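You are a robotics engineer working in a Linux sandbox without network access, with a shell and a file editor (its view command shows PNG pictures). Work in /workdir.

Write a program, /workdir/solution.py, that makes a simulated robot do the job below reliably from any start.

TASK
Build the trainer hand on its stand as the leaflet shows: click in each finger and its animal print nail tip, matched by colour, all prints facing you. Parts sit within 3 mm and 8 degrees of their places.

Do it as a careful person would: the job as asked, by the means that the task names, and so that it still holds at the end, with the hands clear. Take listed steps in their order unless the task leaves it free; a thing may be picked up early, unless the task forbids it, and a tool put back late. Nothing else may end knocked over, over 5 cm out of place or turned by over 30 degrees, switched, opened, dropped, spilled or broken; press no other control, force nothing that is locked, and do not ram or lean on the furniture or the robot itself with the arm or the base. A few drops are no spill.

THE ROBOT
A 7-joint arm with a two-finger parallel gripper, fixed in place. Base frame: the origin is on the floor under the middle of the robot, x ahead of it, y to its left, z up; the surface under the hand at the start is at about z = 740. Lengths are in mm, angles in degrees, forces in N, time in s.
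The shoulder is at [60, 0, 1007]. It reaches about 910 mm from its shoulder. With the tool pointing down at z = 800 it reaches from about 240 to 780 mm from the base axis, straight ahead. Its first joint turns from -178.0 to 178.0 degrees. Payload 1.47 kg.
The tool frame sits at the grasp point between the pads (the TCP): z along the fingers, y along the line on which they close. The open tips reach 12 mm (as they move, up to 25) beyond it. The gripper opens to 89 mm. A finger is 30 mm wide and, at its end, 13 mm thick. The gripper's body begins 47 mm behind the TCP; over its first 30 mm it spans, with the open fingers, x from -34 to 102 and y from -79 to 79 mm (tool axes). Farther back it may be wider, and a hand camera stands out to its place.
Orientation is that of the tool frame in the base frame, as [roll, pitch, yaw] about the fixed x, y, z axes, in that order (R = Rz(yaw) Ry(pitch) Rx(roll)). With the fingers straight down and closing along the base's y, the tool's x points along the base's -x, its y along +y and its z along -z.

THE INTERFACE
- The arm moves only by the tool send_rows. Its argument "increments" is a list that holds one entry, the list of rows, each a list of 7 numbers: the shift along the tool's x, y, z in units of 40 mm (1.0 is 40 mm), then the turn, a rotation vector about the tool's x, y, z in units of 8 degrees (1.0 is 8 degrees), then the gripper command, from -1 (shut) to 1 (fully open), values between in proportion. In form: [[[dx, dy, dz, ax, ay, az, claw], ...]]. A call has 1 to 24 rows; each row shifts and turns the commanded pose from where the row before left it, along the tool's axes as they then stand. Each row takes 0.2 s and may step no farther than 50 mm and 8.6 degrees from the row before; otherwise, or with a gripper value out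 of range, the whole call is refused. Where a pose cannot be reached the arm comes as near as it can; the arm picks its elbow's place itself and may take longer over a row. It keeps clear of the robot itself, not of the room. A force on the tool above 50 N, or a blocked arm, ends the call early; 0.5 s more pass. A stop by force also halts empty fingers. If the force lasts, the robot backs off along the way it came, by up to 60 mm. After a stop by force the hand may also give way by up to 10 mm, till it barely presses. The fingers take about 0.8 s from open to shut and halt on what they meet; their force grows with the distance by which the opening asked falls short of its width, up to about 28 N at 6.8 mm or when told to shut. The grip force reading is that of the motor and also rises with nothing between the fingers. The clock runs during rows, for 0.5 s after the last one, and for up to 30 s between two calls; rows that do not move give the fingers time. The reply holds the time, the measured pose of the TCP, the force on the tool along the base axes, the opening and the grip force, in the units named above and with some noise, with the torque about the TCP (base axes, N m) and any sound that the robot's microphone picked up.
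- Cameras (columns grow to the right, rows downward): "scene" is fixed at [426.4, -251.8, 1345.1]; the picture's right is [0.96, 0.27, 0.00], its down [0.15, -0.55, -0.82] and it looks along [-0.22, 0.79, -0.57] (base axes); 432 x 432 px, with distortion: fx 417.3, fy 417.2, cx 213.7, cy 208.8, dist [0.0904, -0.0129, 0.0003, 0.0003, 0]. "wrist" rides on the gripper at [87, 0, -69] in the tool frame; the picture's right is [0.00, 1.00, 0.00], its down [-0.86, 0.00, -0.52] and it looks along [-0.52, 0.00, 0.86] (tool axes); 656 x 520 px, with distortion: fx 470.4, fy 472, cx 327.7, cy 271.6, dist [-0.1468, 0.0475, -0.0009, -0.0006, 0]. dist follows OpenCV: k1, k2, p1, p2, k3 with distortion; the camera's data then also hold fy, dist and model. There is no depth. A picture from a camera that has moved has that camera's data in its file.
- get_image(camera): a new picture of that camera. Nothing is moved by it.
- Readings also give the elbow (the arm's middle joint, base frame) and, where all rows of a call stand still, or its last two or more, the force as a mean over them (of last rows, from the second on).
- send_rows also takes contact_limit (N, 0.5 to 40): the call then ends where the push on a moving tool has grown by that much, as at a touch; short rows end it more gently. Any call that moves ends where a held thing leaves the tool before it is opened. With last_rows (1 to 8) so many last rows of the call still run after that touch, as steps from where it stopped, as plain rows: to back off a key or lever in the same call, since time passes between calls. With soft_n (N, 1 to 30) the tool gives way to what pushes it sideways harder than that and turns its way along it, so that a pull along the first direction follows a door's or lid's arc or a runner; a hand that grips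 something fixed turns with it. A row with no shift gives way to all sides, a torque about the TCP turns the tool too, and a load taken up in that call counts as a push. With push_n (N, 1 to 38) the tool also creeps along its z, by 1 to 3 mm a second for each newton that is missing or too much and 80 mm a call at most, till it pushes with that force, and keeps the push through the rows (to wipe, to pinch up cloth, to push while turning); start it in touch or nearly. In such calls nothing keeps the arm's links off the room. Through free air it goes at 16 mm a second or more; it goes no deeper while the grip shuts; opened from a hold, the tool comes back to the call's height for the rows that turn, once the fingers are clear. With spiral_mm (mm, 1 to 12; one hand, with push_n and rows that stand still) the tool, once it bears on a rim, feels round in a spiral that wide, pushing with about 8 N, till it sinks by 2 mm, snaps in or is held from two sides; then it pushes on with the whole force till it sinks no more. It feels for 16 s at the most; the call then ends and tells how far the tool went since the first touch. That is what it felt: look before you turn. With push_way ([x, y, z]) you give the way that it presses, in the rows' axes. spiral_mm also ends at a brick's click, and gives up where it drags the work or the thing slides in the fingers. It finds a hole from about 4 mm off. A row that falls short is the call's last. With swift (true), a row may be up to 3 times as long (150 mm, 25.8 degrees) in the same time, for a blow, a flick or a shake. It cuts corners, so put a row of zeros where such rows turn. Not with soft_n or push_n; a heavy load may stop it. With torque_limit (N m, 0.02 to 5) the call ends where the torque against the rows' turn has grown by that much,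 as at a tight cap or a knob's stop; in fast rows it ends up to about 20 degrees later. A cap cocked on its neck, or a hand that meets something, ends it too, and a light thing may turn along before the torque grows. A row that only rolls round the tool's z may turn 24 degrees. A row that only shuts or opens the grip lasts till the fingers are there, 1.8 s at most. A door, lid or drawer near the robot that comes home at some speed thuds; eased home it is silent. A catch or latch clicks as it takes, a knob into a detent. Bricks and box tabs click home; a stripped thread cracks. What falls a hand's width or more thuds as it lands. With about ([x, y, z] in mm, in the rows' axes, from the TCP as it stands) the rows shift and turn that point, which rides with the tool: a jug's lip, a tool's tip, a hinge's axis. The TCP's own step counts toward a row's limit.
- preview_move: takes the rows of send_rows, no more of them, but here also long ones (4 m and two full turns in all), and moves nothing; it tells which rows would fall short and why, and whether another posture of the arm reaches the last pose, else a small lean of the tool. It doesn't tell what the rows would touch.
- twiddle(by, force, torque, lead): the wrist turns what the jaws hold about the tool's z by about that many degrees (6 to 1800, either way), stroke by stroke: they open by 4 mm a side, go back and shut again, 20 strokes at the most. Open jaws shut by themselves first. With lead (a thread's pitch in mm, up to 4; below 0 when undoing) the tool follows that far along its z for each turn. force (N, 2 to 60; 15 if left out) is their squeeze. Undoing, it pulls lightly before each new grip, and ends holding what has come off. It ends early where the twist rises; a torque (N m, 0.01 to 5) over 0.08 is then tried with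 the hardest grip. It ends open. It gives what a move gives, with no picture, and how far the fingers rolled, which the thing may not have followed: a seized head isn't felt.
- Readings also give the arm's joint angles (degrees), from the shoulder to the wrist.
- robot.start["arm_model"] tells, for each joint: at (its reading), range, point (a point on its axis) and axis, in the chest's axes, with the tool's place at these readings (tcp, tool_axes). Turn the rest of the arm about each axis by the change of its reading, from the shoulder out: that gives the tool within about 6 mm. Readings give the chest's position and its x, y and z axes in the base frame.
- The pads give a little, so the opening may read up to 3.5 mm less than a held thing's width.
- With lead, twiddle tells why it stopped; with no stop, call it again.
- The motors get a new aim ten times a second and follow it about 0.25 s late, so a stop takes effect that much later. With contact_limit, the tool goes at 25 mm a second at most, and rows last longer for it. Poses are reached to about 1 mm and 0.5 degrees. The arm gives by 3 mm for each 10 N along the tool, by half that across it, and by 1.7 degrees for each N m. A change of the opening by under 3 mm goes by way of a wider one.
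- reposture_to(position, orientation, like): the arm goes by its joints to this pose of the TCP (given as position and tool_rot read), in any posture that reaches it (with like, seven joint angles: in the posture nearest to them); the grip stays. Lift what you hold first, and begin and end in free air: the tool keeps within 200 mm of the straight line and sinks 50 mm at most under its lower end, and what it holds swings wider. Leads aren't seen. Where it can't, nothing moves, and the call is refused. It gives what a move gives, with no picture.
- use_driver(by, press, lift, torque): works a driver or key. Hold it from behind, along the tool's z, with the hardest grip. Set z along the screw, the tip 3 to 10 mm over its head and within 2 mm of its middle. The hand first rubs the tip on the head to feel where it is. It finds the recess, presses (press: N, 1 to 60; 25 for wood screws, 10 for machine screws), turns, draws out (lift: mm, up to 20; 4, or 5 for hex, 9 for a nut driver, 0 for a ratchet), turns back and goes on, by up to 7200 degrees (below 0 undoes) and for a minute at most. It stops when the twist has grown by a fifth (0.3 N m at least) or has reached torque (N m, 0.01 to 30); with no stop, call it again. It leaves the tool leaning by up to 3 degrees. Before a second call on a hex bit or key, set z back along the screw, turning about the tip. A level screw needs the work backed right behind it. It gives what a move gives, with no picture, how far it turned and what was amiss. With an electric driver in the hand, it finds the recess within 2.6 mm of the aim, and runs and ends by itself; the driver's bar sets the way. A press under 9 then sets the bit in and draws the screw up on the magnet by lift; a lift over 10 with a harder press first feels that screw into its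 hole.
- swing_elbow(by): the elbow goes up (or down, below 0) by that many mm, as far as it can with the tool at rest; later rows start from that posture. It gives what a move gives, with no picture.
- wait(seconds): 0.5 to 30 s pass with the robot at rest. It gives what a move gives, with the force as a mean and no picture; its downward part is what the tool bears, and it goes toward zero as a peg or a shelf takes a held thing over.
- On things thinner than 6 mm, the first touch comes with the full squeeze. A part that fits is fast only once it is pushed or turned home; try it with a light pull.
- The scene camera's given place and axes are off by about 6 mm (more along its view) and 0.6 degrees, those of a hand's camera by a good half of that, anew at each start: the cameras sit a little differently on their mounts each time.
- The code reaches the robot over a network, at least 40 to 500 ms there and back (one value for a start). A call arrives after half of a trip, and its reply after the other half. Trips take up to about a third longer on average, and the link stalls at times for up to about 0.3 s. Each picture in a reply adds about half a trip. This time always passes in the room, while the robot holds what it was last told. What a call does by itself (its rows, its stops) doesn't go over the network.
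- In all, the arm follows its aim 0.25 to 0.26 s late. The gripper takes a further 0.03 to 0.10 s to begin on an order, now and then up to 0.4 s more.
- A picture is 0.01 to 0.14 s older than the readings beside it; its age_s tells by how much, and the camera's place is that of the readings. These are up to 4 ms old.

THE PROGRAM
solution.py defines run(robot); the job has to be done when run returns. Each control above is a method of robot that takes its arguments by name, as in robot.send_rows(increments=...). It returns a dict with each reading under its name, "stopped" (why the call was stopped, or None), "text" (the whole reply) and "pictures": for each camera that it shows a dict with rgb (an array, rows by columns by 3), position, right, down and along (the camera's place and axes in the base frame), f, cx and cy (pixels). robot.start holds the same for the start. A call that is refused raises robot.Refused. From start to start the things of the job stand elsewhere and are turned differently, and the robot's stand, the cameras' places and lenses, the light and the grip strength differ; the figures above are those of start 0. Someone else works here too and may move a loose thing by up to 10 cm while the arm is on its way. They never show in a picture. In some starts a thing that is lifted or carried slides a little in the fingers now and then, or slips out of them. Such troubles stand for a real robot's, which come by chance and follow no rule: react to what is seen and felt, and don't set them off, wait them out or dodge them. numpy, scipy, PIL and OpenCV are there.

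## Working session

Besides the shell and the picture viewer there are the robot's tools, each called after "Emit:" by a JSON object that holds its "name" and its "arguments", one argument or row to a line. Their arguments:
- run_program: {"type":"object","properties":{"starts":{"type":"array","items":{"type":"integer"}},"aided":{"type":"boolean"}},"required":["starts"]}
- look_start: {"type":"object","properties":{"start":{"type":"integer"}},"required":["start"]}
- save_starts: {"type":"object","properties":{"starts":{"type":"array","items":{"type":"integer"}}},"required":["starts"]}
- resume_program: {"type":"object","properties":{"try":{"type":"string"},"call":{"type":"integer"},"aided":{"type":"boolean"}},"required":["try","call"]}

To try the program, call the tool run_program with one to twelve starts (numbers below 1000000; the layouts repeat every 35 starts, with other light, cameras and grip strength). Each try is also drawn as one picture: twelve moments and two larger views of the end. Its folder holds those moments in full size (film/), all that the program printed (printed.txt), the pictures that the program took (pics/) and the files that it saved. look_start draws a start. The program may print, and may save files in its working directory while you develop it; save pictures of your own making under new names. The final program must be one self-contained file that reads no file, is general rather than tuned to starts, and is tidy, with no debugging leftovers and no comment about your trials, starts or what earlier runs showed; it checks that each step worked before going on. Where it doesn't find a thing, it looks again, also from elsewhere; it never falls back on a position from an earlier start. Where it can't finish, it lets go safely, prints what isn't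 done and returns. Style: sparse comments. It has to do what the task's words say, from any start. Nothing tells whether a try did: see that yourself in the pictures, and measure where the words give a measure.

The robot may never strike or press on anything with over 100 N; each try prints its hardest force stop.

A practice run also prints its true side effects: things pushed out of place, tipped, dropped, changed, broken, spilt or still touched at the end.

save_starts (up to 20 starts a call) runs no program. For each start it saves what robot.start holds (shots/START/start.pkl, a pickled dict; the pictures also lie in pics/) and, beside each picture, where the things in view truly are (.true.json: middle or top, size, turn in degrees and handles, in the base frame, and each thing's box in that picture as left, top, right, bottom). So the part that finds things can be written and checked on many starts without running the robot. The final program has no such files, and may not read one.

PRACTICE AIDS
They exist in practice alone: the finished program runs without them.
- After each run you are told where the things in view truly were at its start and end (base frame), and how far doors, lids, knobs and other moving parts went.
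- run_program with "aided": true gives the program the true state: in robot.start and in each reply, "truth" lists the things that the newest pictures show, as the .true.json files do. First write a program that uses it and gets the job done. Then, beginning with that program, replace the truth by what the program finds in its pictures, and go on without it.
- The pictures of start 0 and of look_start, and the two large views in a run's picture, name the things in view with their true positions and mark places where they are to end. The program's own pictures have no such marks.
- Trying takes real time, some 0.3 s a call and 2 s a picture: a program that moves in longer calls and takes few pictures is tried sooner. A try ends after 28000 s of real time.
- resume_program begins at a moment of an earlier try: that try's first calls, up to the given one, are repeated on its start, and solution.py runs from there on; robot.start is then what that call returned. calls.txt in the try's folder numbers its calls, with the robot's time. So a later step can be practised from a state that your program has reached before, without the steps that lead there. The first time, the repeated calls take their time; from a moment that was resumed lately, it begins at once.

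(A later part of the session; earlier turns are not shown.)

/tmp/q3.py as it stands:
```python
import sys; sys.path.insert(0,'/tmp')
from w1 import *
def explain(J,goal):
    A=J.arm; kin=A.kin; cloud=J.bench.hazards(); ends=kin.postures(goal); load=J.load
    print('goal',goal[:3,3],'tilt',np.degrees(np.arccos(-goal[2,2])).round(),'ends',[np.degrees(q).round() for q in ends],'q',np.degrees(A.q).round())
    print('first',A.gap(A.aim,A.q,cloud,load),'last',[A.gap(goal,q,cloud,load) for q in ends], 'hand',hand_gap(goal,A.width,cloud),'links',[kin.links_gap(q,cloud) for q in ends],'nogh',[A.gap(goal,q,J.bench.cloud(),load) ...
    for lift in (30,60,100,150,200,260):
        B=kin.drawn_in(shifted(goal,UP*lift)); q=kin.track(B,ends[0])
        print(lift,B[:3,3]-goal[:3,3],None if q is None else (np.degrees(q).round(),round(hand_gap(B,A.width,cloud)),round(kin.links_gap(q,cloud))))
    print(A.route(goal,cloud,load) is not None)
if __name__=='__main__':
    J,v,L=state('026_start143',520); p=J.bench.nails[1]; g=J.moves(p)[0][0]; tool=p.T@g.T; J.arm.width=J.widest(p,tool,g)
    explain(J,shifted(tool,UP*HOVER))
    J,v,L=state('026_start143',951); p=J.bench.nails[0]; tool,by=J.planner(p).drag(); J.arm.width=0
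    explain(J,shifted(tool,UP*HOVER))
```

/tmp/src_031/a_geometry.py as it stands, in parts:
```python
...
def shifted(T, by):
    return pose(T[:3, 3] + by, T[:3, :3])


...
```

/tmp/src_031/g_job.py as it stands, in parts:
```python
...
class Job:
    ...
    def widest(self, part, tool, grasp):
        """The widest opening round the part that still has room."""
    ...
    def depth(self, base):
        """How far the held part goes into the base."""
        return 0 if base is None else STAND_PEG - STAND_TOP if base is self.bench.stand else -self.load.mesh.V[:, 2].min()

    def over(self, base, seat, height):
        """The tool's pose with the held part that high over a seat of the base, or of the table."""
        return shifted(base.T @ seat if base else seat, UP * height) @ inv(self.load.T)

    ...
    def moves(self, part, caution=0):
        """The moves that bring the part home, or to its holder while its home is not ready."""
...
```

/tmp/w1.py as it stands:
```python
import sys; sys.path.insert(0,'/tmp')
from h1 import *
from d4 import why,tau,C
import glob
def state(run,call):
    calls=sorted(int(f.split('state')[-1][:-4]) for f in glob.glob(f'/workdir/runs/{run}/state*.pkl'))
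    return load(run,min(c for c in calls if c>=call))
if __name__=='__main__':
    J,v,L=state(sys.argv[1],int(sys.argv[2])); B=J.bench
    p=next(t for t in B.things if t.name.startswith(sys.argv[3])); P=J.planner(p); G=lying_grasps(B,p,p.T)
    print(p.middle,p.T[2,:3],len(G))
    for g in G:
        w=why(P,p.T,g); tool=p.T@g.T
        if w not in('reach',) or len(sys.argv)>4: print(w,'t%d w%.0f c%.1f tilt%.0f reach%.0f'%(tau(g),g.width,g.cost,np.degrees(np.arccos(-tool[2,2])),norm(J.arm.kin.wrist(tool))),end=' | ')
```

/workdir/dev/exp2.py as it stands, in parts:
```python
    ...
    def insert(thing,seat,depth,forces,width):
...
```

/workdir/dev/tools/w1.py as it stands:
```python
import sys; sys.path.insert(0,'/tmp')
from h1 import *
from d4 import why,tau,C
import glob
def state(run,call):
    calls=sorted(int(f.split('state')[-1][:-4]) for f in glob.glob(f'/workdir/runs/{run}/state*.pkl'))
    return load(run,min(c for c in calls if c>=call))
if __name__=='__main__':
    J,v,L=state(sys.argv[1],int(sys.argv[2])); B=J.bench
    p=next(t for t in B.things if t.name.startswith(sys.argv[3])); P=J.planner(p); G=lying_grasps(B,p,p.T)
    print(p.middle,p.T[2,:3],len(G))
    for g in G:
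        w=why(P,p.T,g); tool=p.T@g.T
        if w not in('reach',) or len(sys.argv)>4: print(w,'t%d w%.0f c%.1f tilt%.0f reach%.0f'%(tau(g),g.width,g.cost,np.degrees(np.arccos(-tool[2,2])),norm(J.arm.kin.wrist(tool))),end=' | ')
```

Emit:
{"name": "run_program", "arguments": {
  "starts": [156,157,158,159,160,161,162,163,164,165,166,167]
}}

```text
start 156: the program ran to its end; ended at 1469 s after 648 calls; force stops 0; side effects: none; picture: runs/031_start156/film.png
truly, at the start (base frame, mm): hand stand middle [317.0, 491.0, 761.0], turned -41.0 degrees; trainer palm middle [440.0, 312.0, 802.0], turned 13.0 degrees; trainer thumb middle [414.0, 554.0, 750.0], turned -161.0 degrees; leopard nail tip middle [592.0, 307.0, 771.0], turned -46.0 degrees; trainer index finger middle [306.0, 662.0, 750.0], turned 65.0 degrees; zebra nail tip middle [519.0, 383.0, 771.0], turned -46.0 degrees; trainer middle finger middle [399.0, 645.0, 789.0], turned -45.0 degrees; tiger nail tip middle [616.0, 282.0, 771.0], turned -46.0 degrees; trainer ring finger middle [493.0, 551.0, 786.0], turned -45.0 degrees; snake nail tip middle [567.0, 333.0, 771.0], turned -46.0 degrees; trainer little finger middle [364.0, 589.0, 749.0], turned -4.0 degrees; cheetah nail tip middle [543.0, 358.0, 771.0], turned -46.0 degrees; tip holder middle [568.0, 333.0, 750.0], turned -46.0 degrees; finger holder middle [430.0, 614.0, 750.0], turned -45.0 degrees
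truly, at the end (base frame, mm): hand stand middle [317.0, 491.0, 761.0], turned -41.0 degrees; trainer palm middle [305.0, 500.0, 820.0], turned -39.0 degrees; trainer thumb middle [397.0, 340.0, 749.0], turned -152.0 degrees; leopard nail tip middle [590.0, 306.0, 771.0], turned -46.0 degrees; trainer index finger middle [290.0, 512.0, 905.0], turned -39.0 degrees; zebra nail tip middle [285.0, 510.0, 937.0], turned -40.0 degrees; trainer middle finger middle [308.0, 497.0, 912.0], turned -39.0 degrees; tiger nail tip middle [305.0, 494.0, 948.0], turned -38.0 degrees; trainer ring finger middle [326.0, 483.0, 906.0], turned -39.0 degrees; snake nail tip middle [324.0, 479.0, 939.0], turned -39.0 degrees; trainer little finger middle [345.0, 467.0, 895.0], turned -39.0 degrees; cheetah nail tip middle [345.0, 461.0, 920.0], turned -39.0 degrees; finger holder middle [432.0, 614.0, 750.0], turned -45.0 degrees
Setback: the thumb slipped out
Setback: the arm did not get there
Setback: the arm did not get there
Setback: the index finger slipped out
Setback: a closer look shows no way to grip the thumb
Setback: a closer look shows no way to grip the little finger
Setback: the arm did not get there
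Setback: the arm did not get there
Setback: the arm did not get there
Setback: the arm did not get there
Setback: the arm did not get there
Setback: the arm has no room
Setback: the arm has no room
Setback: the arm has no room
Setback: the thumb slipped out
Setback: the arm did not get there
Setback: the arm did not get there
REFUSED reposture_to it found no way there; nothing moved
REFUSED reposture_to it found no way there; nothing moved
Setback: the arm did not get there
Not fitted: thumb, leopard nail tip

start 157: the program ran to its end; ended at 901 s after 418 calls; force stops 0; side effects: none; picture: runs/031_start157/film.png
truly, at the start (base frame, mm): hand stand middle [198.0, 376.0, 761.0], turned 43.0 degrees; trainer palm middle [21.0, 620.0, 802.0], turned -42.0 degrees; trainer thumb middle [31.0, 435.0, 750.0], turned -78.0 degrees; leopard nail tip middle [316.0, 203.0, 771.0], turned -69.0 degrees; trainer index finger middle [284.0, 455.0, 750.0], turned 61.0 degrees; zebra nail tip middle [278.0, 301.0, 771.0], turned -69.0 degrees; trainer middle finger middle [257.0, 574.0, 789.0], turned -45.0 degrees; tiger nail tip middle [328.0, 170.0, 771.0], turned -69.0 degrees; trainer ring finger middle [351.0, 480.0, 786.0], turned -45.0 degrees; snake nail tip middle [303.0, 236.0, 771.0], turned -69.0 degrees; trainer little finger middle [302.0, 601.0, 749.0], turned -151.0 degrees; cheetah nail tip middle [290.0, 269.0, 771.0], turned -69.0 degrees
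truly, at the end (base frame, mm): hand stand middle [198.0, 376.0, 761.0], turned -34.0 degrees; trainer palm middle [186.0, 384.0, 820.0], turned -37.0 degrees; trainer thumb middle [145.0, 415.0, 861.0], turned -37.0 degrees; leopard nail tip middle [138.0, 415.0, 886.0], turned -36.0 degrees; trainer index finger middle [170.0, 396.0, 905.0], turned -37.0 degrees; zebra nail tip middle [165.0, 395.0, 937.0], turned -37.0 degrees; trainer middle finger middle [189.0, 382.0, 912.0], turned -36.0 degrees; tiger nail tip middle [186.0, 379.0, 948.0], turned -34.0 degrees; trainer ring finger middle [207.0, 368.0, 906.0], turned -37.0 degrees; snake nail tip middle [205.0, 364.0, 940.0], turned -38.0 degrees; trainer little finger middle [227.0, 353.0, 895.0], turned -37.0 degrees; cheetah nail tip middle [228.0, 347.0, 920.0], turned -38.0 degrees; tip holder middle [301.0, 235.0, 750.0], turned -68.0 degrees; finger holder middle [288.0, 543.0, 750.0], turned -45.0 degrees
REFUSED reposture_to it found no way there; nothing moved
REFUSED reposture_to it found no way there; nothing moved
REFUSED reposture_to it found no way there; nothing moved
REFUSED reposture_to it found no way there; nothing moved
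REFUSED reposture_to it found no way there; nothing moved
Setback: the arm did not get there
REFUSED reposture_to it found no way there; nothing moved
REFUSED reposture_to it found no way there; nothing moved
REFUSED reposture_to it found no way there; nothing moved
REFUSED reposture_to it found no way there; nothing moved
REFUSED reposture_to it found no way there; nothing moved
Setback: the arm did not get there
Setback: the index finger was moved
The hand is built.

start 158: the program ran to its end; ended at 1369 s after 588 calls; force stops 0; side effects: none; picture: runs/031_start158/film.png
truly, at the start (base frame, mm): hand stand middle [402.0, 421.0, 761.0], turned -54.0 degrees; trainer palm middle [222.0, 650.0, 802.0], turned 93.0 degrees; trainer thumb middle [305.0, 602.0, 749.0], turned 141.0 degrees; leopard nail tip middle [627.0, 295.0, 771.0], turned -19.0 degrees; trainer index finger middle [543.0, 590.0, 750.0], turned -155.0 degrees; zebra nail tip middle [527.0, 330.0, 771.0], turned -19.0 degrees; trainer middle finger middle [448.0, 572.0, 789.0], turned -54.0 degrees; tiger nail tip middle [660.0, 283.0, 771.0], turned -19.0 degrees; trainer ring finger middle [526.0, 465.0, 786.0], turned -54.0 degrees; snake nail tip middle [594.0, 306.0, 771.0], turned -19.0 degrees; trainer little finger middle [368.0, 663.0, 749.0], turned 14.0 degrees; cheetah nail tip middle [561.0, 318.0, 771.0], turned -19.0 degrees; finger holder middle [474.0, 537.0, 750.0], turned -54.0 degrees; tip holder middle [594.0, 307.0, 750.0], turned -19.0 degrees
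truly, at the end (base frame, mm): hand stand middle [402.0, 421.0, 761.0], turned -54.0 degrees; trainer palm middle [394.0, 433.0, 820.0], turned -57.0 degrees; trainer thumb middle [366.0, 476.0, 861.0], turned -57.0 degrees; leopard nail tip middle [359.0, 477.0, 886.0], turned -53.0 degrees; trainer index finger middle [383.0, 450.0, 905.0], turned -56.0 degrees; zebra nail tip middle [378.0, 450.0, 937.0], turned -54.0 degrees; trainer middle finger middle [396.0, 430.0, 912.0], turned -56.0 degrees; tiger nail tip middle [392.0, 428.0, 948.0], turned -53.0 degrees; trainer ring finger middle [408.0, 411.0, 906.0], turned -56.0 degrees; snake nail tip middle [406.0, 407.0, 939.0], turned -53.0 degrees; trainer little finger middle [422.0, 390.0, 895.0], turned -56.0 degrees; cheetah nail tip middle [420.0, 385.0, 920.0], turned -59.0 degrees; finger holder middle [474.0, 536.0, 750.0], turned -54.0 degrees; tip holder middle [592.0, 303.0, 750.0], turned -18.0 degrees
Setback: the index finger was moved
Setback: the palm slipped out
Setback: the arm did not get there
Setback: the arm did not get there
Setback: the leopard nail tip turned in the jaws
Setback: the leopard nail tip slipped out
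The hand is built.

start 159: the program ran to its end; ended at 821 s after 378 calls; force stops 0; side effects: none; picture: runs/031_start159/film.png
truly, at the start (base frame, mm): hand stand middle [310.0, 378.0, 761.0], turned 48.0 degrees; trainer palm middle [142.0, 609.0, 802.0], turned -36.0 degrees; trainer thumb middle [177.0, 438.0, 749.0], turned -148.0 degrees; leopard nail tip middle [566.0, 336.0, 771.0], turned -15.0 degrees; trainer index finger middle [245.0, 488.0, 750.0], turned 50.0 degrees; zebra nail tip middle [464.0, 364.0, 771.0], turned -15.0 degrees; trainer middle finger middle [328.0, 574.0, 789.0], turned -45.0 degrees; tiger nail tip middle [600.0, 326.0, 771.0], turned -15.0 degrees; trainer ring finger middle [422.0, 480.0, 786.0], turned -45.0 degrees; snake nail tip middle [532.0, 345.0, 771.0], turned -15.0 degrees; trainer little finger middle [465.0, 521.0, 749.0], turned -148.0 degrees; cheetah nail tip middle [498.0, 354.0, 771.0], turned -15.0 degrees; purple stacking jar middle [649.0, 98.0, 756.0], turned 135.0 degrees; tip holder middle [532.0, 345.0, 750.0], turned -15.0 degrees
truly, at the end (base frame, mm): hand stand middle [310.0, 377.0, 761.0], turned 135.0 degrees; trainer palm middle [300.0, 387.0, 820.0], turned -44.0 degrees; trainer thumb middle [263.0, 423.0, 861.0], turned -43.0 degrees; leopard nail tip middle [255.0, 423.0, 887.0], turned -39.0 degrees; trainer index finger middle [285.0, 401.0, 905.0], turned -43.0 degrees; zebra nail tip middle [280.0, 400.0, 937.0], turned -42.0 degrees; trainer middle finger middle [302.0, 385.0, 912.0], turned -44.0 degrees; tiger nail tip middle [299.0, 382.0, 948.0], turned -41.0 degrees; trainer ring finger middle [319.0, 369.0, 906.0], turned -43.0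 degrees; snake nail tip middle [317.0, 365.0, 939.0], turned -44.0 degrees; trainer little finger middle [337.0, 352.0, 895.0], turned -44.0 degrees; cheetah nail tip middle [336.0, 346.0, 920.0], turned -48.0 degrees; finger holder middle [359.0, 543.0, 750.0], turned -45.0 degrees; tip holder middle [532.0, 343.0, 750.0], turned -16.0 degrees
Setback: the arm did not get there
Setback: the index finger was moved
The hand is built.

start 160: the program ran to its end; ended at 881 s after 413 calls; force stops 0; side effects: none; picture: runs/031_start160/film.png
truly, at the start (base frame, mm): hand stand middle [377.0, 373.0, 761.0], turned -40.0 degrees; trainer palm middle [289.0, 312.0, 802.0], turned 131.0 degrees; trainer thumb middle [567.0, 378.0, 750.0], turned -125.0 degrees; leopard nail tip middle [509.0, 160.0, 771.0], turned -51.0 degrees; trainer index finger middle [545.0, 532.0, 750.0], turned -170.0 degrees; zebra nail tip middle [442.0, 242.0, 771.0], turned -51.0 degrees; trainer middle finger middle [434.0, 539.0, 789.0], turned -45.0 degrees; tiger nail tip middle [531.0, 133.0, 771.0], turned -51.0 degrees; trainer ring finger middle [528.0, 445.0, 786.0], turned -45.0 degrees; snake nail tip middle [487.0, 188.0, 771.0], turned -51.0 degrees; trainer little finger middle [427.0, 448.0, 748.0], turned 28.0 degrees; cheetah nail tip middle [464.0, 215.0, 771.0], turned -51.0 degrees; tip holder middle [487.0, 188.0, 750.0], turned -51.0 degrees; finger holder middle [465.0, 508.0, 750.0], turned -45.0 degrees; trainer hand leaflet middle [638.0, 644.0, 873.0], turned -46.0 degrees
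truly, at the end (base frame, mm): hand stand middle [377.0, 373.0, 761.0], turned -40.0 degrees; trainer palm middle [366.0, 382.0, 820.0], turned -42.0 degrees; trainer thumb middle [328.0, 417.0, 861.0], turned -43.0 degrees; leopard nail tip middle [321.0, 417.0, 886.0], turned -44.0 degrees; trainer index finger middle [351.0, 396.0, 905.0], turned -42.0 degrees; zebra nail tip middle [346.0, 395.0, 937.0], turned -42.0 degrees; trainer middle finger middle [369.0, 380.0, 912.0], turned -42.0 degrees; tiger nail tip middle [366.0, 377.0, 948.0], turned -42.0 degrees; trainer ring finger middle [386.0, 365.0, 906.0], turned -43.0 degrees; snake nail tip middle [383.0, 361.0, 939.0], turned -45.0 degrees; trainer little finger middle [404.0, 348.0, 895.0], turned -43.0 degrees; cheetah nail tip middle [404.0, 342.0, 920.0], turned -44.0 degrees; tip holder middle [483.0, 186.0, 750.0], turned -51.0 degrees; finger holder middle [465.0, 507.0, 750.0], turned -45.0 degrees
Setback: the index finger was moved
The hand is built.

start 161: the program ran to its end; ended at 843 s after 391 calls; force stops 0; side effects: none; picture: runs/031_start161/film.png
truly, at the start (base frame, mm): hand stand middle [275.0, 435.0, 761.0], turned 54.0 degrees; trainer thumb middle [197.0, 599.0, 750.0], turned 32.0 degrees; leopard nail tip middle [510.0, 298.0, 771.0], turned -37.0 degrees; trainer index finger middle [379.0, 692.0, 750.0], turned -116.0 degrees; zebra nail tip middle [426.0, 361.0, 771.0], turned -37.0 degrees; trainer middle finger middle [328.0, 645.0, 789.0], turned -45.0 degrees; tiger nail tip middle [538.0, 277.0, 771.0], turned -37.0 degrees; trainer ring finger middle [422.0, 551.0, 786.0], turned -45.0 degrees; snake nail tip middle [482.0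, 319.0, 771.0], turned -37.0 degrees; trainer little finger middle [321.0, 553.0, 748.0], turned -13.0 degrees; cheetah nail tip middle [454.0, 340.0, 771.0], turned -37.0 degrees; tip holder middle [482.0, 319.0, 750.0], turned -37.0 degrees; purple stacking jar middle [649.0, 168.0, 756.0], turned 135.0 degrees
truly, at the end (base frame, mm): hand stand middle [276.0, 436.0, 761.0], turned 138.0 degrees; trainer palm middle [265.0, 445.0, 820.0], turned -42.0 degrees; trainer thumb middle [227.0, 480.0, 861.0], turned -42.0 degrees; leopard nail tip middle [220.0, 480.0, 886.0], turned -39.0 degrees; trainer index finger middle [250.0, 459.0, 905.0], turned -41.0 degrees; zebra nail tip middle [245.0, 457.0, 937.0], turned -41.0 degrees; trainer middle finger middle [267.0, 443.0, 912.0], turned -42.0 degrees; tiger nail tip middle [264.0, 440.0, 948.0], turned -41.0 degrees; trainer ring finger middle [284.0, 427.0, 906.0], turned -43.0 degrees; snake nail tip middle [282.0, 423.0, 940.0], turned -43.0 degrees; trainer little finger middle [303.0, 410.0, 895.0], turned -42.0 degrees; cheetah nail tip middle [303.0, 405.0, 920.0], turned -44.0 degrees; tip holder middle [481.0, 317.0, 750.0], turned -37.0 degrees; finger holder middle [359.0, 614.0, 750.0], turned -45.0 degrees
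REFUSED reposture_to it found no way there; nothing moved
REFUSED reposture_to it found no way there; nothing moved
The hand is built.

start 162: the program ran to its end; ended at 843 s after 444 calls; force stops 0; side effects: none; picture: runs/031_start162/film.png
truly, at the start (base frame, mm): hand stand middle [276.0, 376.0, 761.0], turned -55.0 degrees; trainer palm middle [220.0, 637.0, 802.0], turned 27.0 degrees; trainer thumb middle [403.0, 277.0, 749.0], turned -137.0 degrees; leopard nail tip middle [549.0, 278.0, 771.0], turned -50.0 degrees; trainer index finger middle [338.0, 459.0, 750.0], turned -144.0 degrees; zebra nail tip middle [481.0, 359.0, 771.0], turned -50.0 degrees; trainer middle finger middle [363.0, 539.0, 789.0], turned -45.0 degrees; tiger nail tip middle [572.0, 251.0, 771.0], turned -50.0 degrees; trainer ring finger middle [457.0, 445.0, 786.0], turned -45.0 degrees; snake nail tip middle [526.0, 305.0, 771.0], turned -50.0 degrees; trainer little finger middle [394.0, 381.0, 749.0], turned 14.0 degrees; cheetah nail tip middle [504.0, 332.0, 771.0], turned -50.0 degrees; tip holder middle [527.0, 305.0, 750.0], turned -50.0 degrees; finger holder middle [395.0, 508.0, 750.0], turned -45.0 degrees; trainer hand leaflet middle [601.0, 639.0, 873.0], turned -40.0 degrees
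truly, at the end (base frame, mm): hand stand middle [277.0, 376.0, 761.0], turned -44.0 degrees; trainer palm middle [265.0, 386.0, 820.0], turned -41.0 degrees; trainer thumb middle [227.0, 420.0, 861.0], turned -42.0 degrees; leopard nail tip middle [220.0, 419.0, 886.0], turned -42.0 degrees; trainer index finger middle [250.0, 399.0, 905.0], turned -40.0 degrees; zebra nail tip middle [245.0, 397.0, 937.0], turned -40.0 degrees; trainer middle finger middle [268.0, 383.0, 912.0], turned -41.0 degrees; tiger nail tip middle [264.0, 380.0, 948.0], turned -41.0 degrees; trainer ring finger middle [285.0, 368.0, 906.0], turned -41.0 degrees; snake nail tip middle [283.0, 364.0, 939.0], turned -42.0 degrees; trainer little finger middle [304.0, 351.0, 895.0], turned -42.0 degrees; cheetah nail tip middle [303.0, 345.0, 921.0], turned -41.0 degrees; finger holder middle [395.0, 508.0, 750.0], turned -45.0 degrees
REFUSED reposture_to it found no way there; nothing moved
The hand is built.

start 163: the program ran to its end; ended at 750 s after 385 calls; force stops 0; side effects: none; picture: runs/031_start163/film.png
truly, at the start (base frame, mm): hand stand middle [390.0, 389.0, 761.0], turned 48.0 degrees; trainer palm middle [283.0, 487.0, 802.0], turned -41.0 degrees; trainer thumb middle [384.0, 744.0, 750.0], turned -156.0 degrees; leopard nail tip middle [589.0, 221.0, 771.0], turned -34.0 degrees; trainer index finger middle [589.0, 594.0, 750.0], turned 46.0 degrees; zebra nail tip middle [502.0, 280.0, 771.0], turned -34.0 degrees; trainer middle finger middle [462.0, 554.0, 789.0], turned -43.0 degrees; tiger nail tip middle [618.0, 201.0, 771.0], turned -34.0 degrees; trainer ring finger middle [559.0, 463.0, 786.0], turned -43.0 degrees; snake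 nail tip middle [560.0, 241.0, 771.0], turned -34.0 degrees; trainer little finger middle [496.0, 653.0, 749.0], turned 157.0 degrees; cheetah nail tip middle [531.0, 261.0, 771.0], turned -34.0 degrees; finger holder middle [495.0, 523.0, 750.0], turned -43.0 degrees
truly, at the end (base frame, mm): hand stand middle [389.0, 389.0, 761.0], turned 132.0 degrees; trainer palm middle [379.0, 399.0, 820.0], turned -47.0 degrees; trainer thumb middle [344.0, 437.0, 861.0], turned -47.0 degrees; leopard nail tip middle [336.0, 438.0, 886.0], turned -45.0 degrees; trainer index finger middle [365.0, 414.0, 905.0], turned -47.0 degrees; zebra nail tip middle [359.0, 413.0, 937.0], turned -49.0 degrees; trainer middle finger middle [381.0, 397.0, 912.0], turned -47.0 degrees; tiger nail tip middle [377.0, 394.0, 948.0], turned -48.0 degrees; trainer ring finger middle [397.0, 380.0, 906.0], turned -46.0 degrees; snake nail tip middle [394.0, 376.0, 939.0], turned -47.0 degrees; trainer little finger middle [414.0, 361.0, 895.0], turned -47.0 degrees; cheetah nail tip middle [413.0, 355.0, 920.0], turned -48.0 degrees; tip holder middle [558.0, 239.0, 750.0], turned -35.0 degrees; finger holder middle [495.0, 523.0, 750.0], turned -43.0 degrees
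The hand is built.

start 164: the program ran to its end; ended at 1734 s after 851 calls; force stops 0; side effects: none; picture: runs/031_start164/film.png
truly, at the start (base frame, mm): hand stand middle [400.0, 319.0, 761.0], turned 22.0 degrees; trainer palm middle [305.0, 590.0, 802.0], turned -3.0 degrees; trainer thumb middle [646.0, 476.0, 749.0], turned 156.0 degrees; leopard nail tip middle [649.0, 282.0, 771.0], turned -27.0 degrees; trainer index finger middle [513.0, 626.0, 750.0], turned 51.0 degrees; zebra nail tip middle [555.0, 330.0, 771.0], turned -27.0 degrees; trainer middle finger middle [469.0, 574.0, 789.0], turned -45.0 degrees; tiger nail tip middle [680.0, 265.0, 771.0], turned -27.0 degrees; trainer ring finger middle [563.0, 480.0, 786.0], turned -45.0 degrees; snake nail tip middle [617.0, 298.0, 771.0], turned -27.0 degrees; trainer little finger middle [425.0, 485.0, 749.0], turned -176.0 degrees; cheetah nail tip middle [586.0, 314.0, 771.0], turned -27.0 degrees
truly, at the end (base frame, mm): hand stand middle [401.0, 319.0, 761.0], turned -45.0 degrees; trainer palm middle [391.0, 329.0, 820.0], turned -47.0 degrees; trainer thumb middle [356.0, 367.0, 861.0], turned -47.0 degrees; leopard nail tip middle [348.0, 368.0, 886.0], turned -44.0 degrees; trainer index finger middle [377.0, 344.0, 905.0], turned -48.0 degrees; zebra nail tip middle [372.0, 343.0, 937.0], turned -47.0 degrees; trainer middle finger middle [393.0, 327.0, 912.0], turned -47.0 degrees; tiger nail tip middle [389.0, 324.0, 948.0], turned -47.0 degrees; trainer ring finger middle [409.0, 310.0, 906.0], turned -46.0 degrees; snake nail tip middle [406.0, 306.0, 940.0], turned -48.0 degrees; trainer little finger middle [426.0, 292.0, 895.0], turned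 -47.0 degrees; cheetah nail tip middle [426.0, 285.0, 920.0], turned -46.0 degrees; tip holder middle [617.0, 298.0, 750.0], turned -26.0 degrees
Setback: a closer look shows no way to grip the index finger
Setback: the palm slipped out
Setback: the thumb slipped out
REFUSED reposture_to it found no way there; nothing moved
REFUSED reposture_to it found no way there; nothing moved
REFUSED reposture_to it found no way there; nothing moved
REFUSED reposture_to it found no way there; nothing moved
Setback: the cheetah nail tip slipped out
Setback: the cheetah nail tip turned in the jaws
REFUSED reposture_to it found no way there; nothing moved
REFUSED reposture_to it found no way there; nothing moved
Setback: the cheetah nail tip slipped out
REFUSED reposture_to it found no way there; nothing moved
REFUSED reposture_to it found no way there; nothing moved
The hand is built.

start 165: the program ran to its end; ended at 1343 s after 707 calls; force stops 0; side effects: none; picture: runs/031_start165/film.png
truly, at the start (base frame, mm): hand stand middle [311.0, 385.0, 761.0], turned -114.0 degrees; trainer palm middle [157.0, 542.0, 802.0], turned 102.0 degrees; trainer thumb middle [574.0, 371.0, 750.0], turned 21.0 degrees; leopard nail tip middle [582.0, 243.0, 771.0], turned -17.0 degrees; trainer index finger middle [501.0, 591.0, 750.0], turned 48.0 degrees; zebra nail tip middle [482.0, 275.0, 771.0], turned -17.0 degrees; trainer middle finger middle [399.0, 574.0, 789.0], turned -45.0 degrees; tiger nail tip middle [616.0, 232.0, 771.0], turned -17.0 degrees; trainer ring finger middle [493.0, 480.0, 786.0], turned -45.0 degrees; snake nail tip middle [549.0, 253.0, 771.0], turned -17.0 degrees; trainer little finger middle [382.0, 505.0, 749.0],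 turned -173.0 degrees; cheetah nail tip middle [515.0, 264.0, 771.0], turned -17.0 degrees; tip holder middle [549.0, 254.0, 750.0], turned -17.0 degrees; purple stacking jar middle [720.0, 98.0, 756.0], turned 135.0 degrees
truly, at the end (base frame, mm): hand stand middle [308.0, 385.0, 761.0], turned -44.0 degrees; trainer palm middle [296.0, 395.0, 820.0], turned -42.0 degrees; trainer thumb middle [258.0, 430.0, 861.0], turned -42.0 degrees; leopard nail tip middle [251.0, 430.0, 886.0], turned -40.0 degrees; trainer index finger middle [281.0, 409.0, 905.0], turned -41.0 degrees; zebra nail tip middle [276.0, 407.0, 937.0], turned -42.0 degrees; trainer middle finger middle [299.0, 393.0, 912.0], turned -42.0 degrees; tiger nail tip middle [295.0, 390.0, 948.0], turned -43.0 degrees; trainer ring finger middle [316.0, 378.0, 906.0], turned -41.0 degrees; snake nail tip middle [314.0, 373.0, 939.0], turned -42.0 degrees; trainer little finger middle [335.0, 361.0, 895.0], turned -43.0 degrees; cheetah nail tip middle [334.0, 355.0, 920.0], turned -42.0 degrees; finger holder middle [430.0, 543.0, 750.0], turned -45.0 degrees
Setback: the little finger slipped out
Setback: the snake nail tip turned in the jaws
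Setback: the snake nail tip slipped out
Setback: the snake nail tip slipped out
Setback: the tiger nail tip slipped out
The hand is built.

start 166: the program ran to its end; ended at 973 s after 492 calls; force stops 0; side effects: none; picture: runs/031_start166/film.png
truly, at the start (base frame, mm): hand stand middle [186.0, 395.0, 761.0], turned -42.0 degrees; trainer palm middle [76.0, 488.0, 802.0], turned -93.0 degrees; trainer thumb middle [381.0, 536.0, 750.0], turned -64.0 degrees; leopard nail tip middle [370.0, 390.0, 771.0], turned -47.0 degrees; trainer index finger middle [211.0, 513.0, 750.0], turned -136.0 degrees; zebra nail tip middle [297.0, 466.0, 771.0], turned -47.0 degrees; trainer middle finger middle [164.0, 662.0, 789.0], turned -47.0 degrees; tiger nail tip middle [394.0, 364.0, 771.0], turned -47.0 degrees; trainer ring finger middle [256.0, 565.0, 786.0], turned -47.0 degrees; snake nail tip middle [346.0, 415.0, 771.0], turned -47.0 degrees; trainer little finger middle [344.0, 608.0, 749.0], turned 74.0 degrees; cheetah nail tip middle [321.0, 441.0, 771.0], turned -47.0 degrees; tip holder middle [346.0, 415.0, 750.0], turned -47.0 degrees; purple stacking jar middle [543.0, 133.0, 756.0], turned 135.0 degrees; tower lid middle [607.0, 211.0, 747.0], turned 135.0 degrees; yellow stacking jar middle [692.0, 168.0, 756.0], turned 135.0 degrees
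truly, at the end (base frame, mm): hand stand middle [186.0, 395.0, 761.0], turned -42.0 degrees; trainer palm middle [175.0, 404.0, 820.0], turned -40.0 degrees; trainer thumb middle [136.0, 437.0, 861.0], turned -40.0 degrees; leopard nail tip middle [128.0, 437.0, 886.0], turned -37.0 degrees; trainer index finger middle [159.0, 417.0, 905.0], turned -40.0 degrees; zebra nail tip middle [154.0, 416.0, 937.0], turned -40.0 degrees; trainer middle finger middle [178.0, 402.0, 912.0], turned -39.0 degrees; tiger nail tip middle [174.0, 399.0, 948.0], turned -38.0 degrees; trainer ring finger middle [195.0, 388.0, 906.0], turned -39.0 degrees; snake nail tip middle [194.0, 383.0, 939.0], turned -39.0 degrees; trainer little finger middle [215.0, 372.0, 895.0], turned -40.0 degrees; cheetah nail tip middle [214.0, 366.0, 920.0], turned -40.0 degrees; tip holder middle [342.0, 413.0, 750.0], turned -45.0 degrees
Setback: the thumb slipped out
Setback: the little finger was moved
Setback: the zebra nail tip slipped out
The hand is built.

start 167: the program ran to its end; ended at 1006 s after 434 calls; force stops 0; side effects: none; picture: runs/031_start167/film.png
truly, at the start (base frame, mm): hand stand middle [366.0, 353.0, 761.0], turned -102.0 degrees; trainer palm middle [245.0, 538.0, 802.0], turned -36.0 degrees; trainer thumb middle [372.0, 621.0, 750.0], turned -161.0 degrees; leopard nail tip middle [535.0, 195.0, 771.0], turned -41.0 degrees; trainer index finger middle [568.0, 421.0, 750.0], turned -131.0 degrees; zebra nail tip middle [456.0, 265.0, 771.0], turned -41.0 degrees; trainer middle finger middle [399.0, 504.0, 789.0], turned -45.0 degrees; tiger nail tip middle [562.0, 172.0, 771.0], turned -41.0 degrees; trainer ring finger middle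 [493.0, 410.0, 786.0], turned -45.0 degrees; snake nail tip middle [509.0, 218.0, 771.0], turned -41.0 degrees; trainer little finger middle [475.0, 544.0, 749.0], turned 62.0 degrees; cheetah nail tip middle [482.0, 241.0, 771.0], turned -41.0 degrees; purple stacking jar middle [720.0, 27.0, 756.0], turned 135.0 degrees; tip holder middle [509.0, 219.0, 750.0], turned -41.0 degrees; tower lid middle [783.0, 105.0, 747.0], turned 135.0 degrees; marble foot middle [833.0, -72.0, 751.0], turned -45.0 degrees
truly, at the end (base frame, mm): hand stand middle [367.0, 353.0, 761.0], turned -48.0 degrees; trainer palm middle [358.0, 364.0, 820.0], turned -50.0 degrees; trainer thumb middle [324.0, 403.0, 861.0], turned -51.0 degrees; leopard nail tip middle [317.0, 405.0, 886.0], turned -48.0 degrees; trainer index finger middle [344.0, 380.0, 905.0], turned -49.0 degrees; zebra nail tip middle [339.0, 378.0, 937.0], turned -50.0 degrees; trainer middle finger middle [360.0, 362.0, 912.0], turned -50.0 degrees; tiger nail tip middle [356.0, 359.0, 948.0], turned -51.0 degrees; trainer ring finger middle [374.0, 344.0, 906.0], turned -49.0 degrees; snake nail tip middle [372.0, 340.0, 939.0], turned -51.0 degrees; trainer little finger middle [391.0, 325.0, 895.0], turned -50.0 degrees; cheetah nail tip middle [389.0, 319.0, 920.0], turned -52.0 degrees; finger holder middle [430.0, 472.0, 750.0], turned -45.0 degrees; tip holder middle [507.0, 216.0, 750.0], turned -41.0 degrees
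Setback: the little finger slipped out
Setback: the cheetah nail tip slipped out
The hand is built.
```

```bash
cd /workdir/dev; grep -n -E "^[A-Z_]+ |TROUBLE|plan |shut_in" /workdir/runs/031_start156/out.txt | sed -E "s/ f\[[^]]*\] m\[[^]]*\]//; s/ nail tip/N/g; s/ finger//g; s/ +/ /g; s/['{}]//g"| cut -c1-140 | head -130
```

```text
1:SURVEY @0s call 0
18: shut_in [thumb, index] 138s
19: plan thumb [table t95 w23 c0.3, finger holder t41 w18 c0.0] 15.1s
20:TAKE thumb @55s call 16
22: plan thumb [table t94 w23 c0.3, finger holder t44 w18 c0.0] 7.5s
25: plan thumb [table t94 w23 c0.3, finger holder t44 w18 c0.0] 7.1s
26:PLACE thumb @105s call 27
27: !! TROUBLE the thumb slipped out 113s p[189.6, 596.3, 824.1] o0.0 stopped: the held thing left the tool; the commanded pose is now the m
28:SURVEY @115s call 31
39: shut_in [thumb, index] 132s
40:EXAMINE thumb @136s call 44
43: shut_in [thumb, index] 132s
44: plan thumb [finger holder t74 w21 c0.3] 6.4s
45:TAKE thumb @173s call 50
47: plan thumb [finger holder t73 w21 c0.3] 8.2s
50:PLACE thumb holder @224s call 63
58: shut_in [index] 43s
59: plan index [table t79 w21 c0.3, finger holder t27 w18 c0.0] 9.6s
60:TAKE index @252s call 80
62: plan index [table t80 w21 c0.3, finger holder t28 w17 c0.0] 16.9s
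65: plan index [table t80 w21 c0.3, finger holder t28 w17 c0.0] 14.2s
66:PLACE index @288s call 91
71: shut_in [index] 65s
72: plan index [finger holder t28 w17 c0.0] 13.0s
73:TAKE index @308s call 101
74: !! TROUBLE the arm did not get there 308s p[205.6, 601.4, 814.6] o40.4 
75: shut_in [index] 42s
76: plan index [finger holder t28 w17 c0.0] 8.5s
77:TAKE index @339s call 103
78: !! TROUBLE the arm did not get there 339s p[204.9, 602.5, 864.4] o37.6 
79: shut_in [index] 46s
80: plan index [finger holder t48 w17 c0.0] 8.9s
81:TAKE index @364s call 105
83: plan index [finger holder t48 w17 c0.0] 2.5s
86:PLACE index holder @392s call 113
87: !! TROUBLE the index slipped out 398s p[174.9, 599.4, 964.7] o0.2 stopped: the held thing left the tool; the commanded pose is now the m
88:SURVEY @400s call 117
99: shut_in [] 33s
100: plan palm [stand t0 w23 c0.0] 1.4s
101:TAKE palm @426s call 130
103: plan palm [stand t0 w23 c0.0] 0.8s
106:PLACE palm stand @452s call 141
113: plan thumb [palm t15 w11 c1.8] 3.0s
114:TAKE thumb @472s call 155
116: plan thumb [] 1.5s
117: !! TROUBLE a closer look shows no way to grip the thumb 482s p[376.7, 666.3, 866.7] o30.8 
118: plan thumb [] 1.0s
119:EXAMINE index @486s call 161
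122: plan thumb [] 0.8s
123: plan index [table t92 w18 c0.3, palm t28 w18 c0.0] 6.5s
124:TAKE index @493s call 166
126: plan index [table t91 w18 c0.3, palm t27 w18 c0.0] 3.0s
129: plan index [table t91 w18 c0.3, palm t27 w18 c0.0] 9.7s
130:PLACE index @518s call 176
136: plan thumb [] 0.9s
137: plan index [palm t26 w18 c0.0] 7.6s
138:TAKE index @546s call 189
140: plan index [palm t24 w18 c0.0] 3.5s
143: plan index [palm t24 w18 c0.0] 5.3s
144:PLACE index palm @573s call 201
152: plan thumb [] 1.5s
153: plan index [palm t0 w11 c0.0] 5.3s
154:TAKE index @602s call 220
157: plan index [palm t0 w11 c0.0] 3.5s
163: plan thumb [] 1.2s
164: plan little [table t102 w19 c0.3, palm t26 w18 c0.0] 14.4s
165:TAKE little @634s call 238
167: plan little [] 3.9s
168: !! TROUBLE a closer look shows no way to grip the little 644s p[367.2, 577.9, 815.8] o38.5 
169: plan thumb [] 1.4s
170: plan little [] 9.9s
171: plan ring [palm t0 w11 c0.0] 1.4s
172:TAKE ring @650s call 242
174: plan ring [palm t0 w11 c0.0] 0.8s
177:PLACE ring palm @677s call 255
184: plan thumb [] 1.4s
185: plan little [table t103 w18 c0.3, finger holder t27 w18 c0.0, palm t0 w11 c0.2] 12.1s
186:TAKE little @692s call 264
188: plan little [table t103 w19 c0.3, finger holder t27 w18 c0.0, palm t0 w11 c0.2] 7.8s
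191:PLACE little @723s call 276
196: plan thumb [] 0.4s
197: plan little [finger holder t28 w18 c0.0, palm t0 w11 c0.2] 7.6s
198:TAKE little @742s call 287
200: plan little [finger holder t27 w18 c0.0, palm t0 w11 c0.2] 1.9s
203:PLACE little holder @770s call 302
209: plan thumb [] 0.2s
210: plan little [palm t0 w11 c0.0] 0.4s
211:TAKE little @787s call 314
213: plan little [palm t0 w11 c0.0] 0.2s
216:PLACE little palm @801s call 323
223: plan thumb [] 0.3s
224: plan middle [palm t30 w17 c3.0] 0.5s
225:TAKE middle @819s call 335
227: plan middle [palm t30 w17 c3.0] 0.3s
230:PLACE middle palm @841s call 345
237: plan thumb [palm t30 w20 c3.0] 1.2s
238:TAKE thumb @857s call 355
240: plan thumb [palm t30 w20 c3.0] 0.3s
243:PLACE thumb palm @876s call 365
244: !! TROUBLE the arm did not get there 876s p[382.8, 663.5, 847.2] o18.0 
245:PLACE thumb palm @892s call 367
246: !! TROUBLE the arm did not get there 892s p[361.6, 633.5, 897.7] o18.0 
247:PLACE thumb holder @904s call 369
253: plan thumb [palm t0 w11 c0.2] 1.0s
254:TAKE thumb @921s call 382
256: plan thumb [palm t0 w11 c0.2] 0.4s
259:PLACE thumb palm @942s call 395
260: !! TROUBLE the arm did not get there 942s p[471.1, 570.5, 862.4] o10.8 
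261:PLACE thumb palm @956s call 397
262: !! TROUBLE the arm did not get there 956s p[446.9, 536.0, 912.6] o10.8 
263:PLACE thumb palm @968s call 399
264: !! TROUBLE the arm did not get there 968s p[439.2, 525.5, 961.5] o10.8 
265:PUT_DOWN thumb @978s call 401
266:PLACE thumb @978s call 401
271:EXAMINE thumb @991s call 410
274: plan thumb [finger holder t29 w18 c0.0, palm t0 w11 c0.2] 6.1s
275:TAKE thumb @1001s call 416
277: plan thumb [finger holder t31 w18 c0.0, palm t0 w11 c0.2] 3.4s
280:PLACE thumb holder @1030s call 426
283: !! TROUBLE the arm has no room 1046s p[474.5, 539.8, 838.9] o16.6 
284:PLACE thumb holder @1049s call 433
287: !! TROUBLE the arm has no room 1053s p[479.4, 543.2, 840.5] o16.6 
288:PLACE thumb holder @1056s call 437
291: !! TROUBLE the arm has no room 1060s p[479.2, 543.1, 840.3] o16.6 
292:PUT_DOWN thumb @1063s call 441
293:PLACE thumb @1063s call 441
299: plan thumb [finger holder t47 w18 c0.0, palm t0 w11 c0.2] 5.4s
300:TAKE thumb @1088s call 453
302: plan thumb [finger holder t50 w18 c0.0, palm t0 w11 c0.2] 4.4s
305:PLACE thumb holder @1112s call 463
```

```bash
cd /workdir/dev; grep -n -E "^[A-Z_]+ |TROUBLE|plan |shut_in|locate th" /workdir/runs/031_start156/out.txt | sed -E "s/ f\[[^]]*\] m\[[^]]*\]//; s/ nail tip/N/g; s/ finger//g; s/ +/ /g; s/['{}]//g"| cut -c1-120 | tail -n +134 | grep -v -E "plan .*N " | head -60; tail -3 /workdir/runs/031_start156/out.txt; cat > /tmp/q14.py <<'E'
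import sys; sys.path.insert(0,'/tmp')
from q3 import *
for call in (365,395,399):
    J,v,L=state('031_start156',call); A=J.arm; p=J.load; g,b,T=J.moves(p)[0]; seat=inv(b.T)@T if b else T
    print('---',call,b and b.name); explain(J,J.over(b,seat,J.depth(b)+25))
J,v,L=state('031_start156',101); p=J.bench.fingers[1]; g=J.moves(p)[0][0]; tool=p.T@g.T; J.arm.width=J.widest(p,tool,g); print('---101'); explain(J,shifted(tool,UP*HOVER))
E
/tmp/py /tmp/q14.py
```

```text
305:PLACE thumb holder @1112s call 463
307: !! TROUBLE the thumb slipped out 1118s p[421.2, 328.9, 964.1] o0.0 stopped: stopped in row 5: the held thing left t
308:SURVEY @1120s call 466
313: locate thumb ([444 331 749], -63, [-0.68 -0.69 -0.23], None) 
314:EXAMINE thumb @1135s call 477
315: locate thumb ([444 331 749], -62, [-0.67 -0.71 -0.22], None) 
317: plan thumb [palm t65 w19 c0.0] 1.2s
318:TAKE thumb @1162s call 482
320: plan thumb [palm t71 w21 c0.0] 1.0s
323:PLACE thumb palm @1181s call 490
324: !! TROUBLE the arm did not get there 1181s p[455.7, 347.8, 817.0] o18.3 
325:PLACE thumb palm @1190s call 492
326: !! TROUBLE the arm did not get there 1190s p[456.2, 348.6, 867.7] o18.3 
327:PLACE thumb @1197s call 494
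333: plan thumb [palm t38 w19 c0.0] 1.5s
334:TAKE thumb @1219s call 506
336: plan thumb [palm t42 w19 c0.0] 1.1s
339:PLACE thumb palm @1236s call 514
340: !! TROUBLE the arm did not get there 1236s p[481.2, 266.1, 812.3] o17.7 
341:PUT_DOWN thumb @1246s call 516
342:PLACE thumb @1246s call 516
348: plan middle [palm t15 w11 c1.8] 0.5s
349:TAKE middle @1257s call 525
352: plan middle [palm t15 w11 c1.8] 0.8s
359:TAKE cheetahN @1280s call 539
364:PLACE cheetahN little @1299s call 549
375:TAKE zebraN @1318s call 561
380:PLACE zebraN index @1343s call 574
391:TAKE snakeN @1368s call 589
396:PLACE snakeN ring @1387s call 597
407:TAKE tigerN @1410s call 614
412:PLACE tigerN middle @1433s call 624
422:CHECK_HAND @1457s call 641
433:END real 3152s cpu 657s
  rel cheetah nail tip [-0.2 -0.3 0.0 -0.5 0.3 2.0]
settle calls 2.4 err mean 0.51 max 1.14 ang 0.26 max 0.59
END real 3152s cpu 657s
--- 365 palm
goal [256.97 541.7  923.47] tilt 30.0 ends [array([ 84.,  35.,  -6.,  77., -22.,  84., 126.])] q [ 52.  62.   9.  46.  23.  67. -87.]
first 29.649450401919076 last [np.float64(5.55209796150094)] hand 7.305462588533143 links [100] nogh [np.float64(5.55209796150094)]
30 [ 0.  0. 30.] (array([ 83.,  34.,  -4.,  73., -23.,  88., 124.]), 10, 100)
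60 [ 0.  0. 60.] (array([ 83.,  34.,  -4.,  69., -23.,  93., 123.]), 31, 100)
100 [  0.   0. 100.] (array([ 84.,  34.,  -5.,  62., -23.,  99., 120.]), 40, 100)
150 [ -1.97 -11.71 150.  ] (array([ 84.,  33.,  -5.,  56., -24., 106., 117.]), 40, 100)
200 [ -6.15 -36.54 200.  ] (array([ 84.,  30.,  -5.,  54., -25., 111., 115.]), 40, 100)
260 [-12.4  -73.63 260.  ] (array([ 85.,  25.,  -5.,  50., -27., 119., 112.]), 40, 100)
False
--- 395 palm
goal [261.31 541.8  938.81] tilt 0.0 ends [array([ 69.,  22.,   0.,  93.,   0.,  65., -69.])] q [55. 58. -1. 45.  1. 77. 97.]
first 29.95981950762555 last [np.float64(5.55209796150094)] hand 13.234412967731647 links [100] nogh [np.float64(5.55209796150094)]
30 [ 0.  0. 30.] (array([ 69.,  21.,   0.,  89.,   0.,  70., -69.]), 18, 100)
60 [ 0.  0. 60.] (array([ 69.,  20.,   0.,  85.,   0.,  74., -69.]), 39, 100)
100 [  0.   0. 100.] (array([ 69.,  20.,   0.,  79.,   0.,  81., -69.]), 40, 100)
150 [  0.   0. 150.] (array([ 69.,  22.,   0.,  68.,   0.,  90., -69.]), 40, 100)
200 [ -4.52 -12.09 200.  ] (array([ 69.,  23.,   0.,  58.,   0.,  99., -69.]), 40, 100)
260 [-20.36 -54.45 260.  ] (array([ 69.,  18.,   0.,  55.,   0., 107., -69.]), 40, 100)
False
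--- 399 palm
goal [261.31 541.8  938.81] tilt 0.0 ends [array([ 69.,  22.,   0.,  93.,   0.,  65., -69.])] q [55. 38. -1. 64.  1. 78. 97.]
first 40.0 last [np.float64(5.55209796150094)] hand 13.234412967731647 links [100] nogh [np.float64(5.55209796150094)]
30 [ 0.  0. 30.] (array([ 69.,  21.,   0.,  89.,   0.,  70., -69.]), 18, 100)
60 [ 0.  0. 60.] (array([ 69.,  20.,   0.,  85.,   0.,  74., -69.]), 39, 100)
100 [  0.   0. 100.] (array([ 69.,  20.,   0.,  79.,   0.,  81., -69.]), 40, 100)
150 [  0.   0. 150.] (array([ 69.,  22.,   0.,  68.,   0.,  90., -69.]), 40, 100)
200 [ -4.52 -12.09 200.  ] (array([ 69.,  23.,   0.,  58.,   0.,  99., -69.]), 40, 100)
260 [-20.36 -54.45 260.  ] (array([ 69.,  18.,   0.,  55.,   0., 107., -69.]), 40, 100)
False
---101
goal [164.37 598.95 811.33] tilt 64.0 ends [array([114.,  48., -20.,  92., -56.,  65., 132.])] q [ 82.  38.  -3.  89. -13.  53.  91.]
first 34.65289750364393 last [np.float64(29.538389839078206)] hand 36.14817674651124 links [np.float64(29.538389839078206)] nogh [np.float64(29.538389839078206)]
30 [ 0.  0. 30.] (array([111.,  44., -16.,  93., -59.,  68., 131.]), 40, 29)
60 [ 0.  0. 60.] (array([111.,  41., -15.,  93., -59.,  70., 128.]), 40, 29)
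100 [  0.   0. 100.] (array([111.,  37., -15.,  94., -59.,  72., 125.]), 40, 29)
150 [  0.   0. 150.] (array([112.,  32., -15.,  92., -59.,  75., 120.]), 40, 29)
200 [  0.   0. 200.] (array([112.,  29., -15.,  90., -59.,  79., 115.]), 40, 29)
260 [  0.   0. 260.] (array([112.,  26., -15.,  86., -58.,  83., 109.]), 40, 29)
False
```

View /workdir/runs/031_start156/film.png

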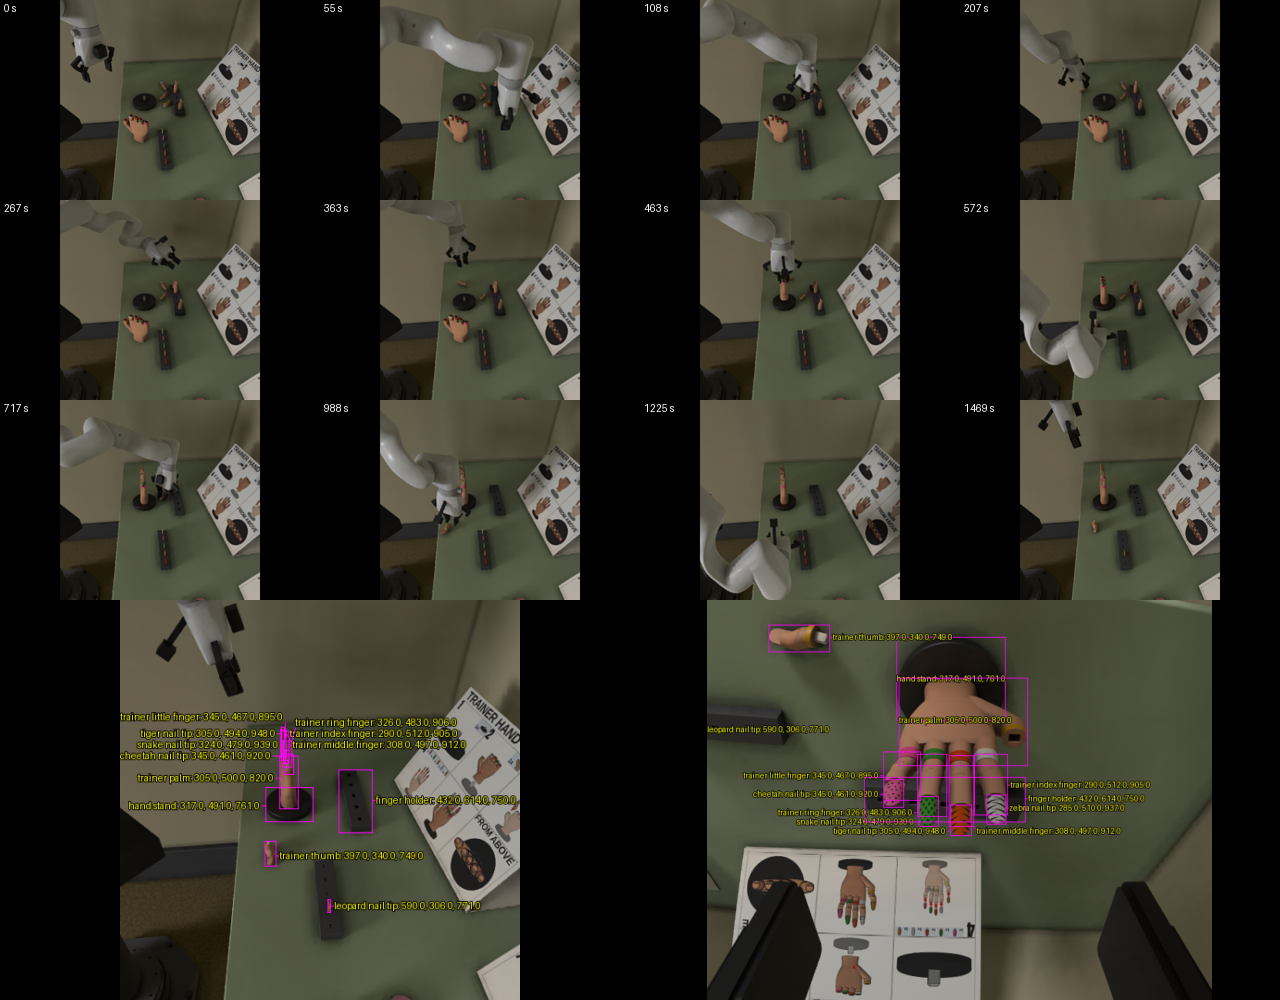

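```bash
cd /workdir/runs; grep -n -i -B1 -A1 refus 031_start157/calls.txt | cut -c1-260 | head -20; head -c 600 031_start157/calls.txt; for s in 157 158 159 164; do echo == $s; grep -n -B3 -E "TROUBLE the arm" 031_start$s/out.txt | grep -E "TROUBLE|^[0-9]+-[A-Z]|plan" | sed -E "s/ f\[[^]]*\] m\[[^]]*\]//; s/ nail tip/N/g; s/ finger//g; s/ +/ /g; s/['{}]//g"| cut -c1-130; done
```

```text
1 2.7 s send_rows
2 5.1 s reposture_to
3 6.3 s send_rows
4 6.5 s get_image
5 8.9 s send_rows
6 9.1 s get_image
7 11.5 s send_rows
8 11.8 s get_image
9 13.9 s send_rows
10 14.1 s get_image
11 16.4 s send_rows
12 16.6 s get_image
13 48.9 s send_rows
14 49.2 s get_image
15 55.0 s reposture_to
16 56.9 s send_rows
17 57.2 s get_image
18 79.7 s send_rows
19 83.0 s reposture_to
20 84.2 s send_rows
21 101.5 s send_rows
22 103.8 s send_rows
23 128.3 s reposture_to
24 129.4 s send_rows
25 129.7 s get_image
26 137.2 s send_rows
27 138.4 s send_rows
28 140.3 s send_rows
29 141.5 s send_rows
30 142.6 s sen== 157
19- plan thumb [finger holder t36 w18 c0.0] 7.9s
20-TAKE thumb @57s call 17
21: !! TROUBLE the arm did not get there 84s p[-2.6, 488.6, 1121.2] o37.4 
23- plan thumb [finger holder t36 w18 c0.0] 4.9s
24-TAKE thumb @84s call 20
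25: !! TROUBLE the arm did not get there 104s p[-2.7, 488.7, 1121.2] o37.4 
== 158
166- plan little [palm t27 w18 c0.0] 1.7s
167-TAKE little @640s call 256
168: !! TROUBLE the arm did not get there 640s p[247.4, 524.8, 814.8] o39.3 
169- plan little [palm t27 w18 c0.0] 5.4s
170-TAKE little @664s call 258
171: !! TROUBLE the arm did not get there 664s p[247.5, 524.3, 864.4] o37.3 
== 159
62- plan index [table t125 w18 c0.0, palm t43 w18 c0.0] 21.0s
63-TAKE index @211s call 94
64: !! TROUBLE the arm did not get there 211s p[259.8, 428.2, 947.0] o31.5 
== 164
```

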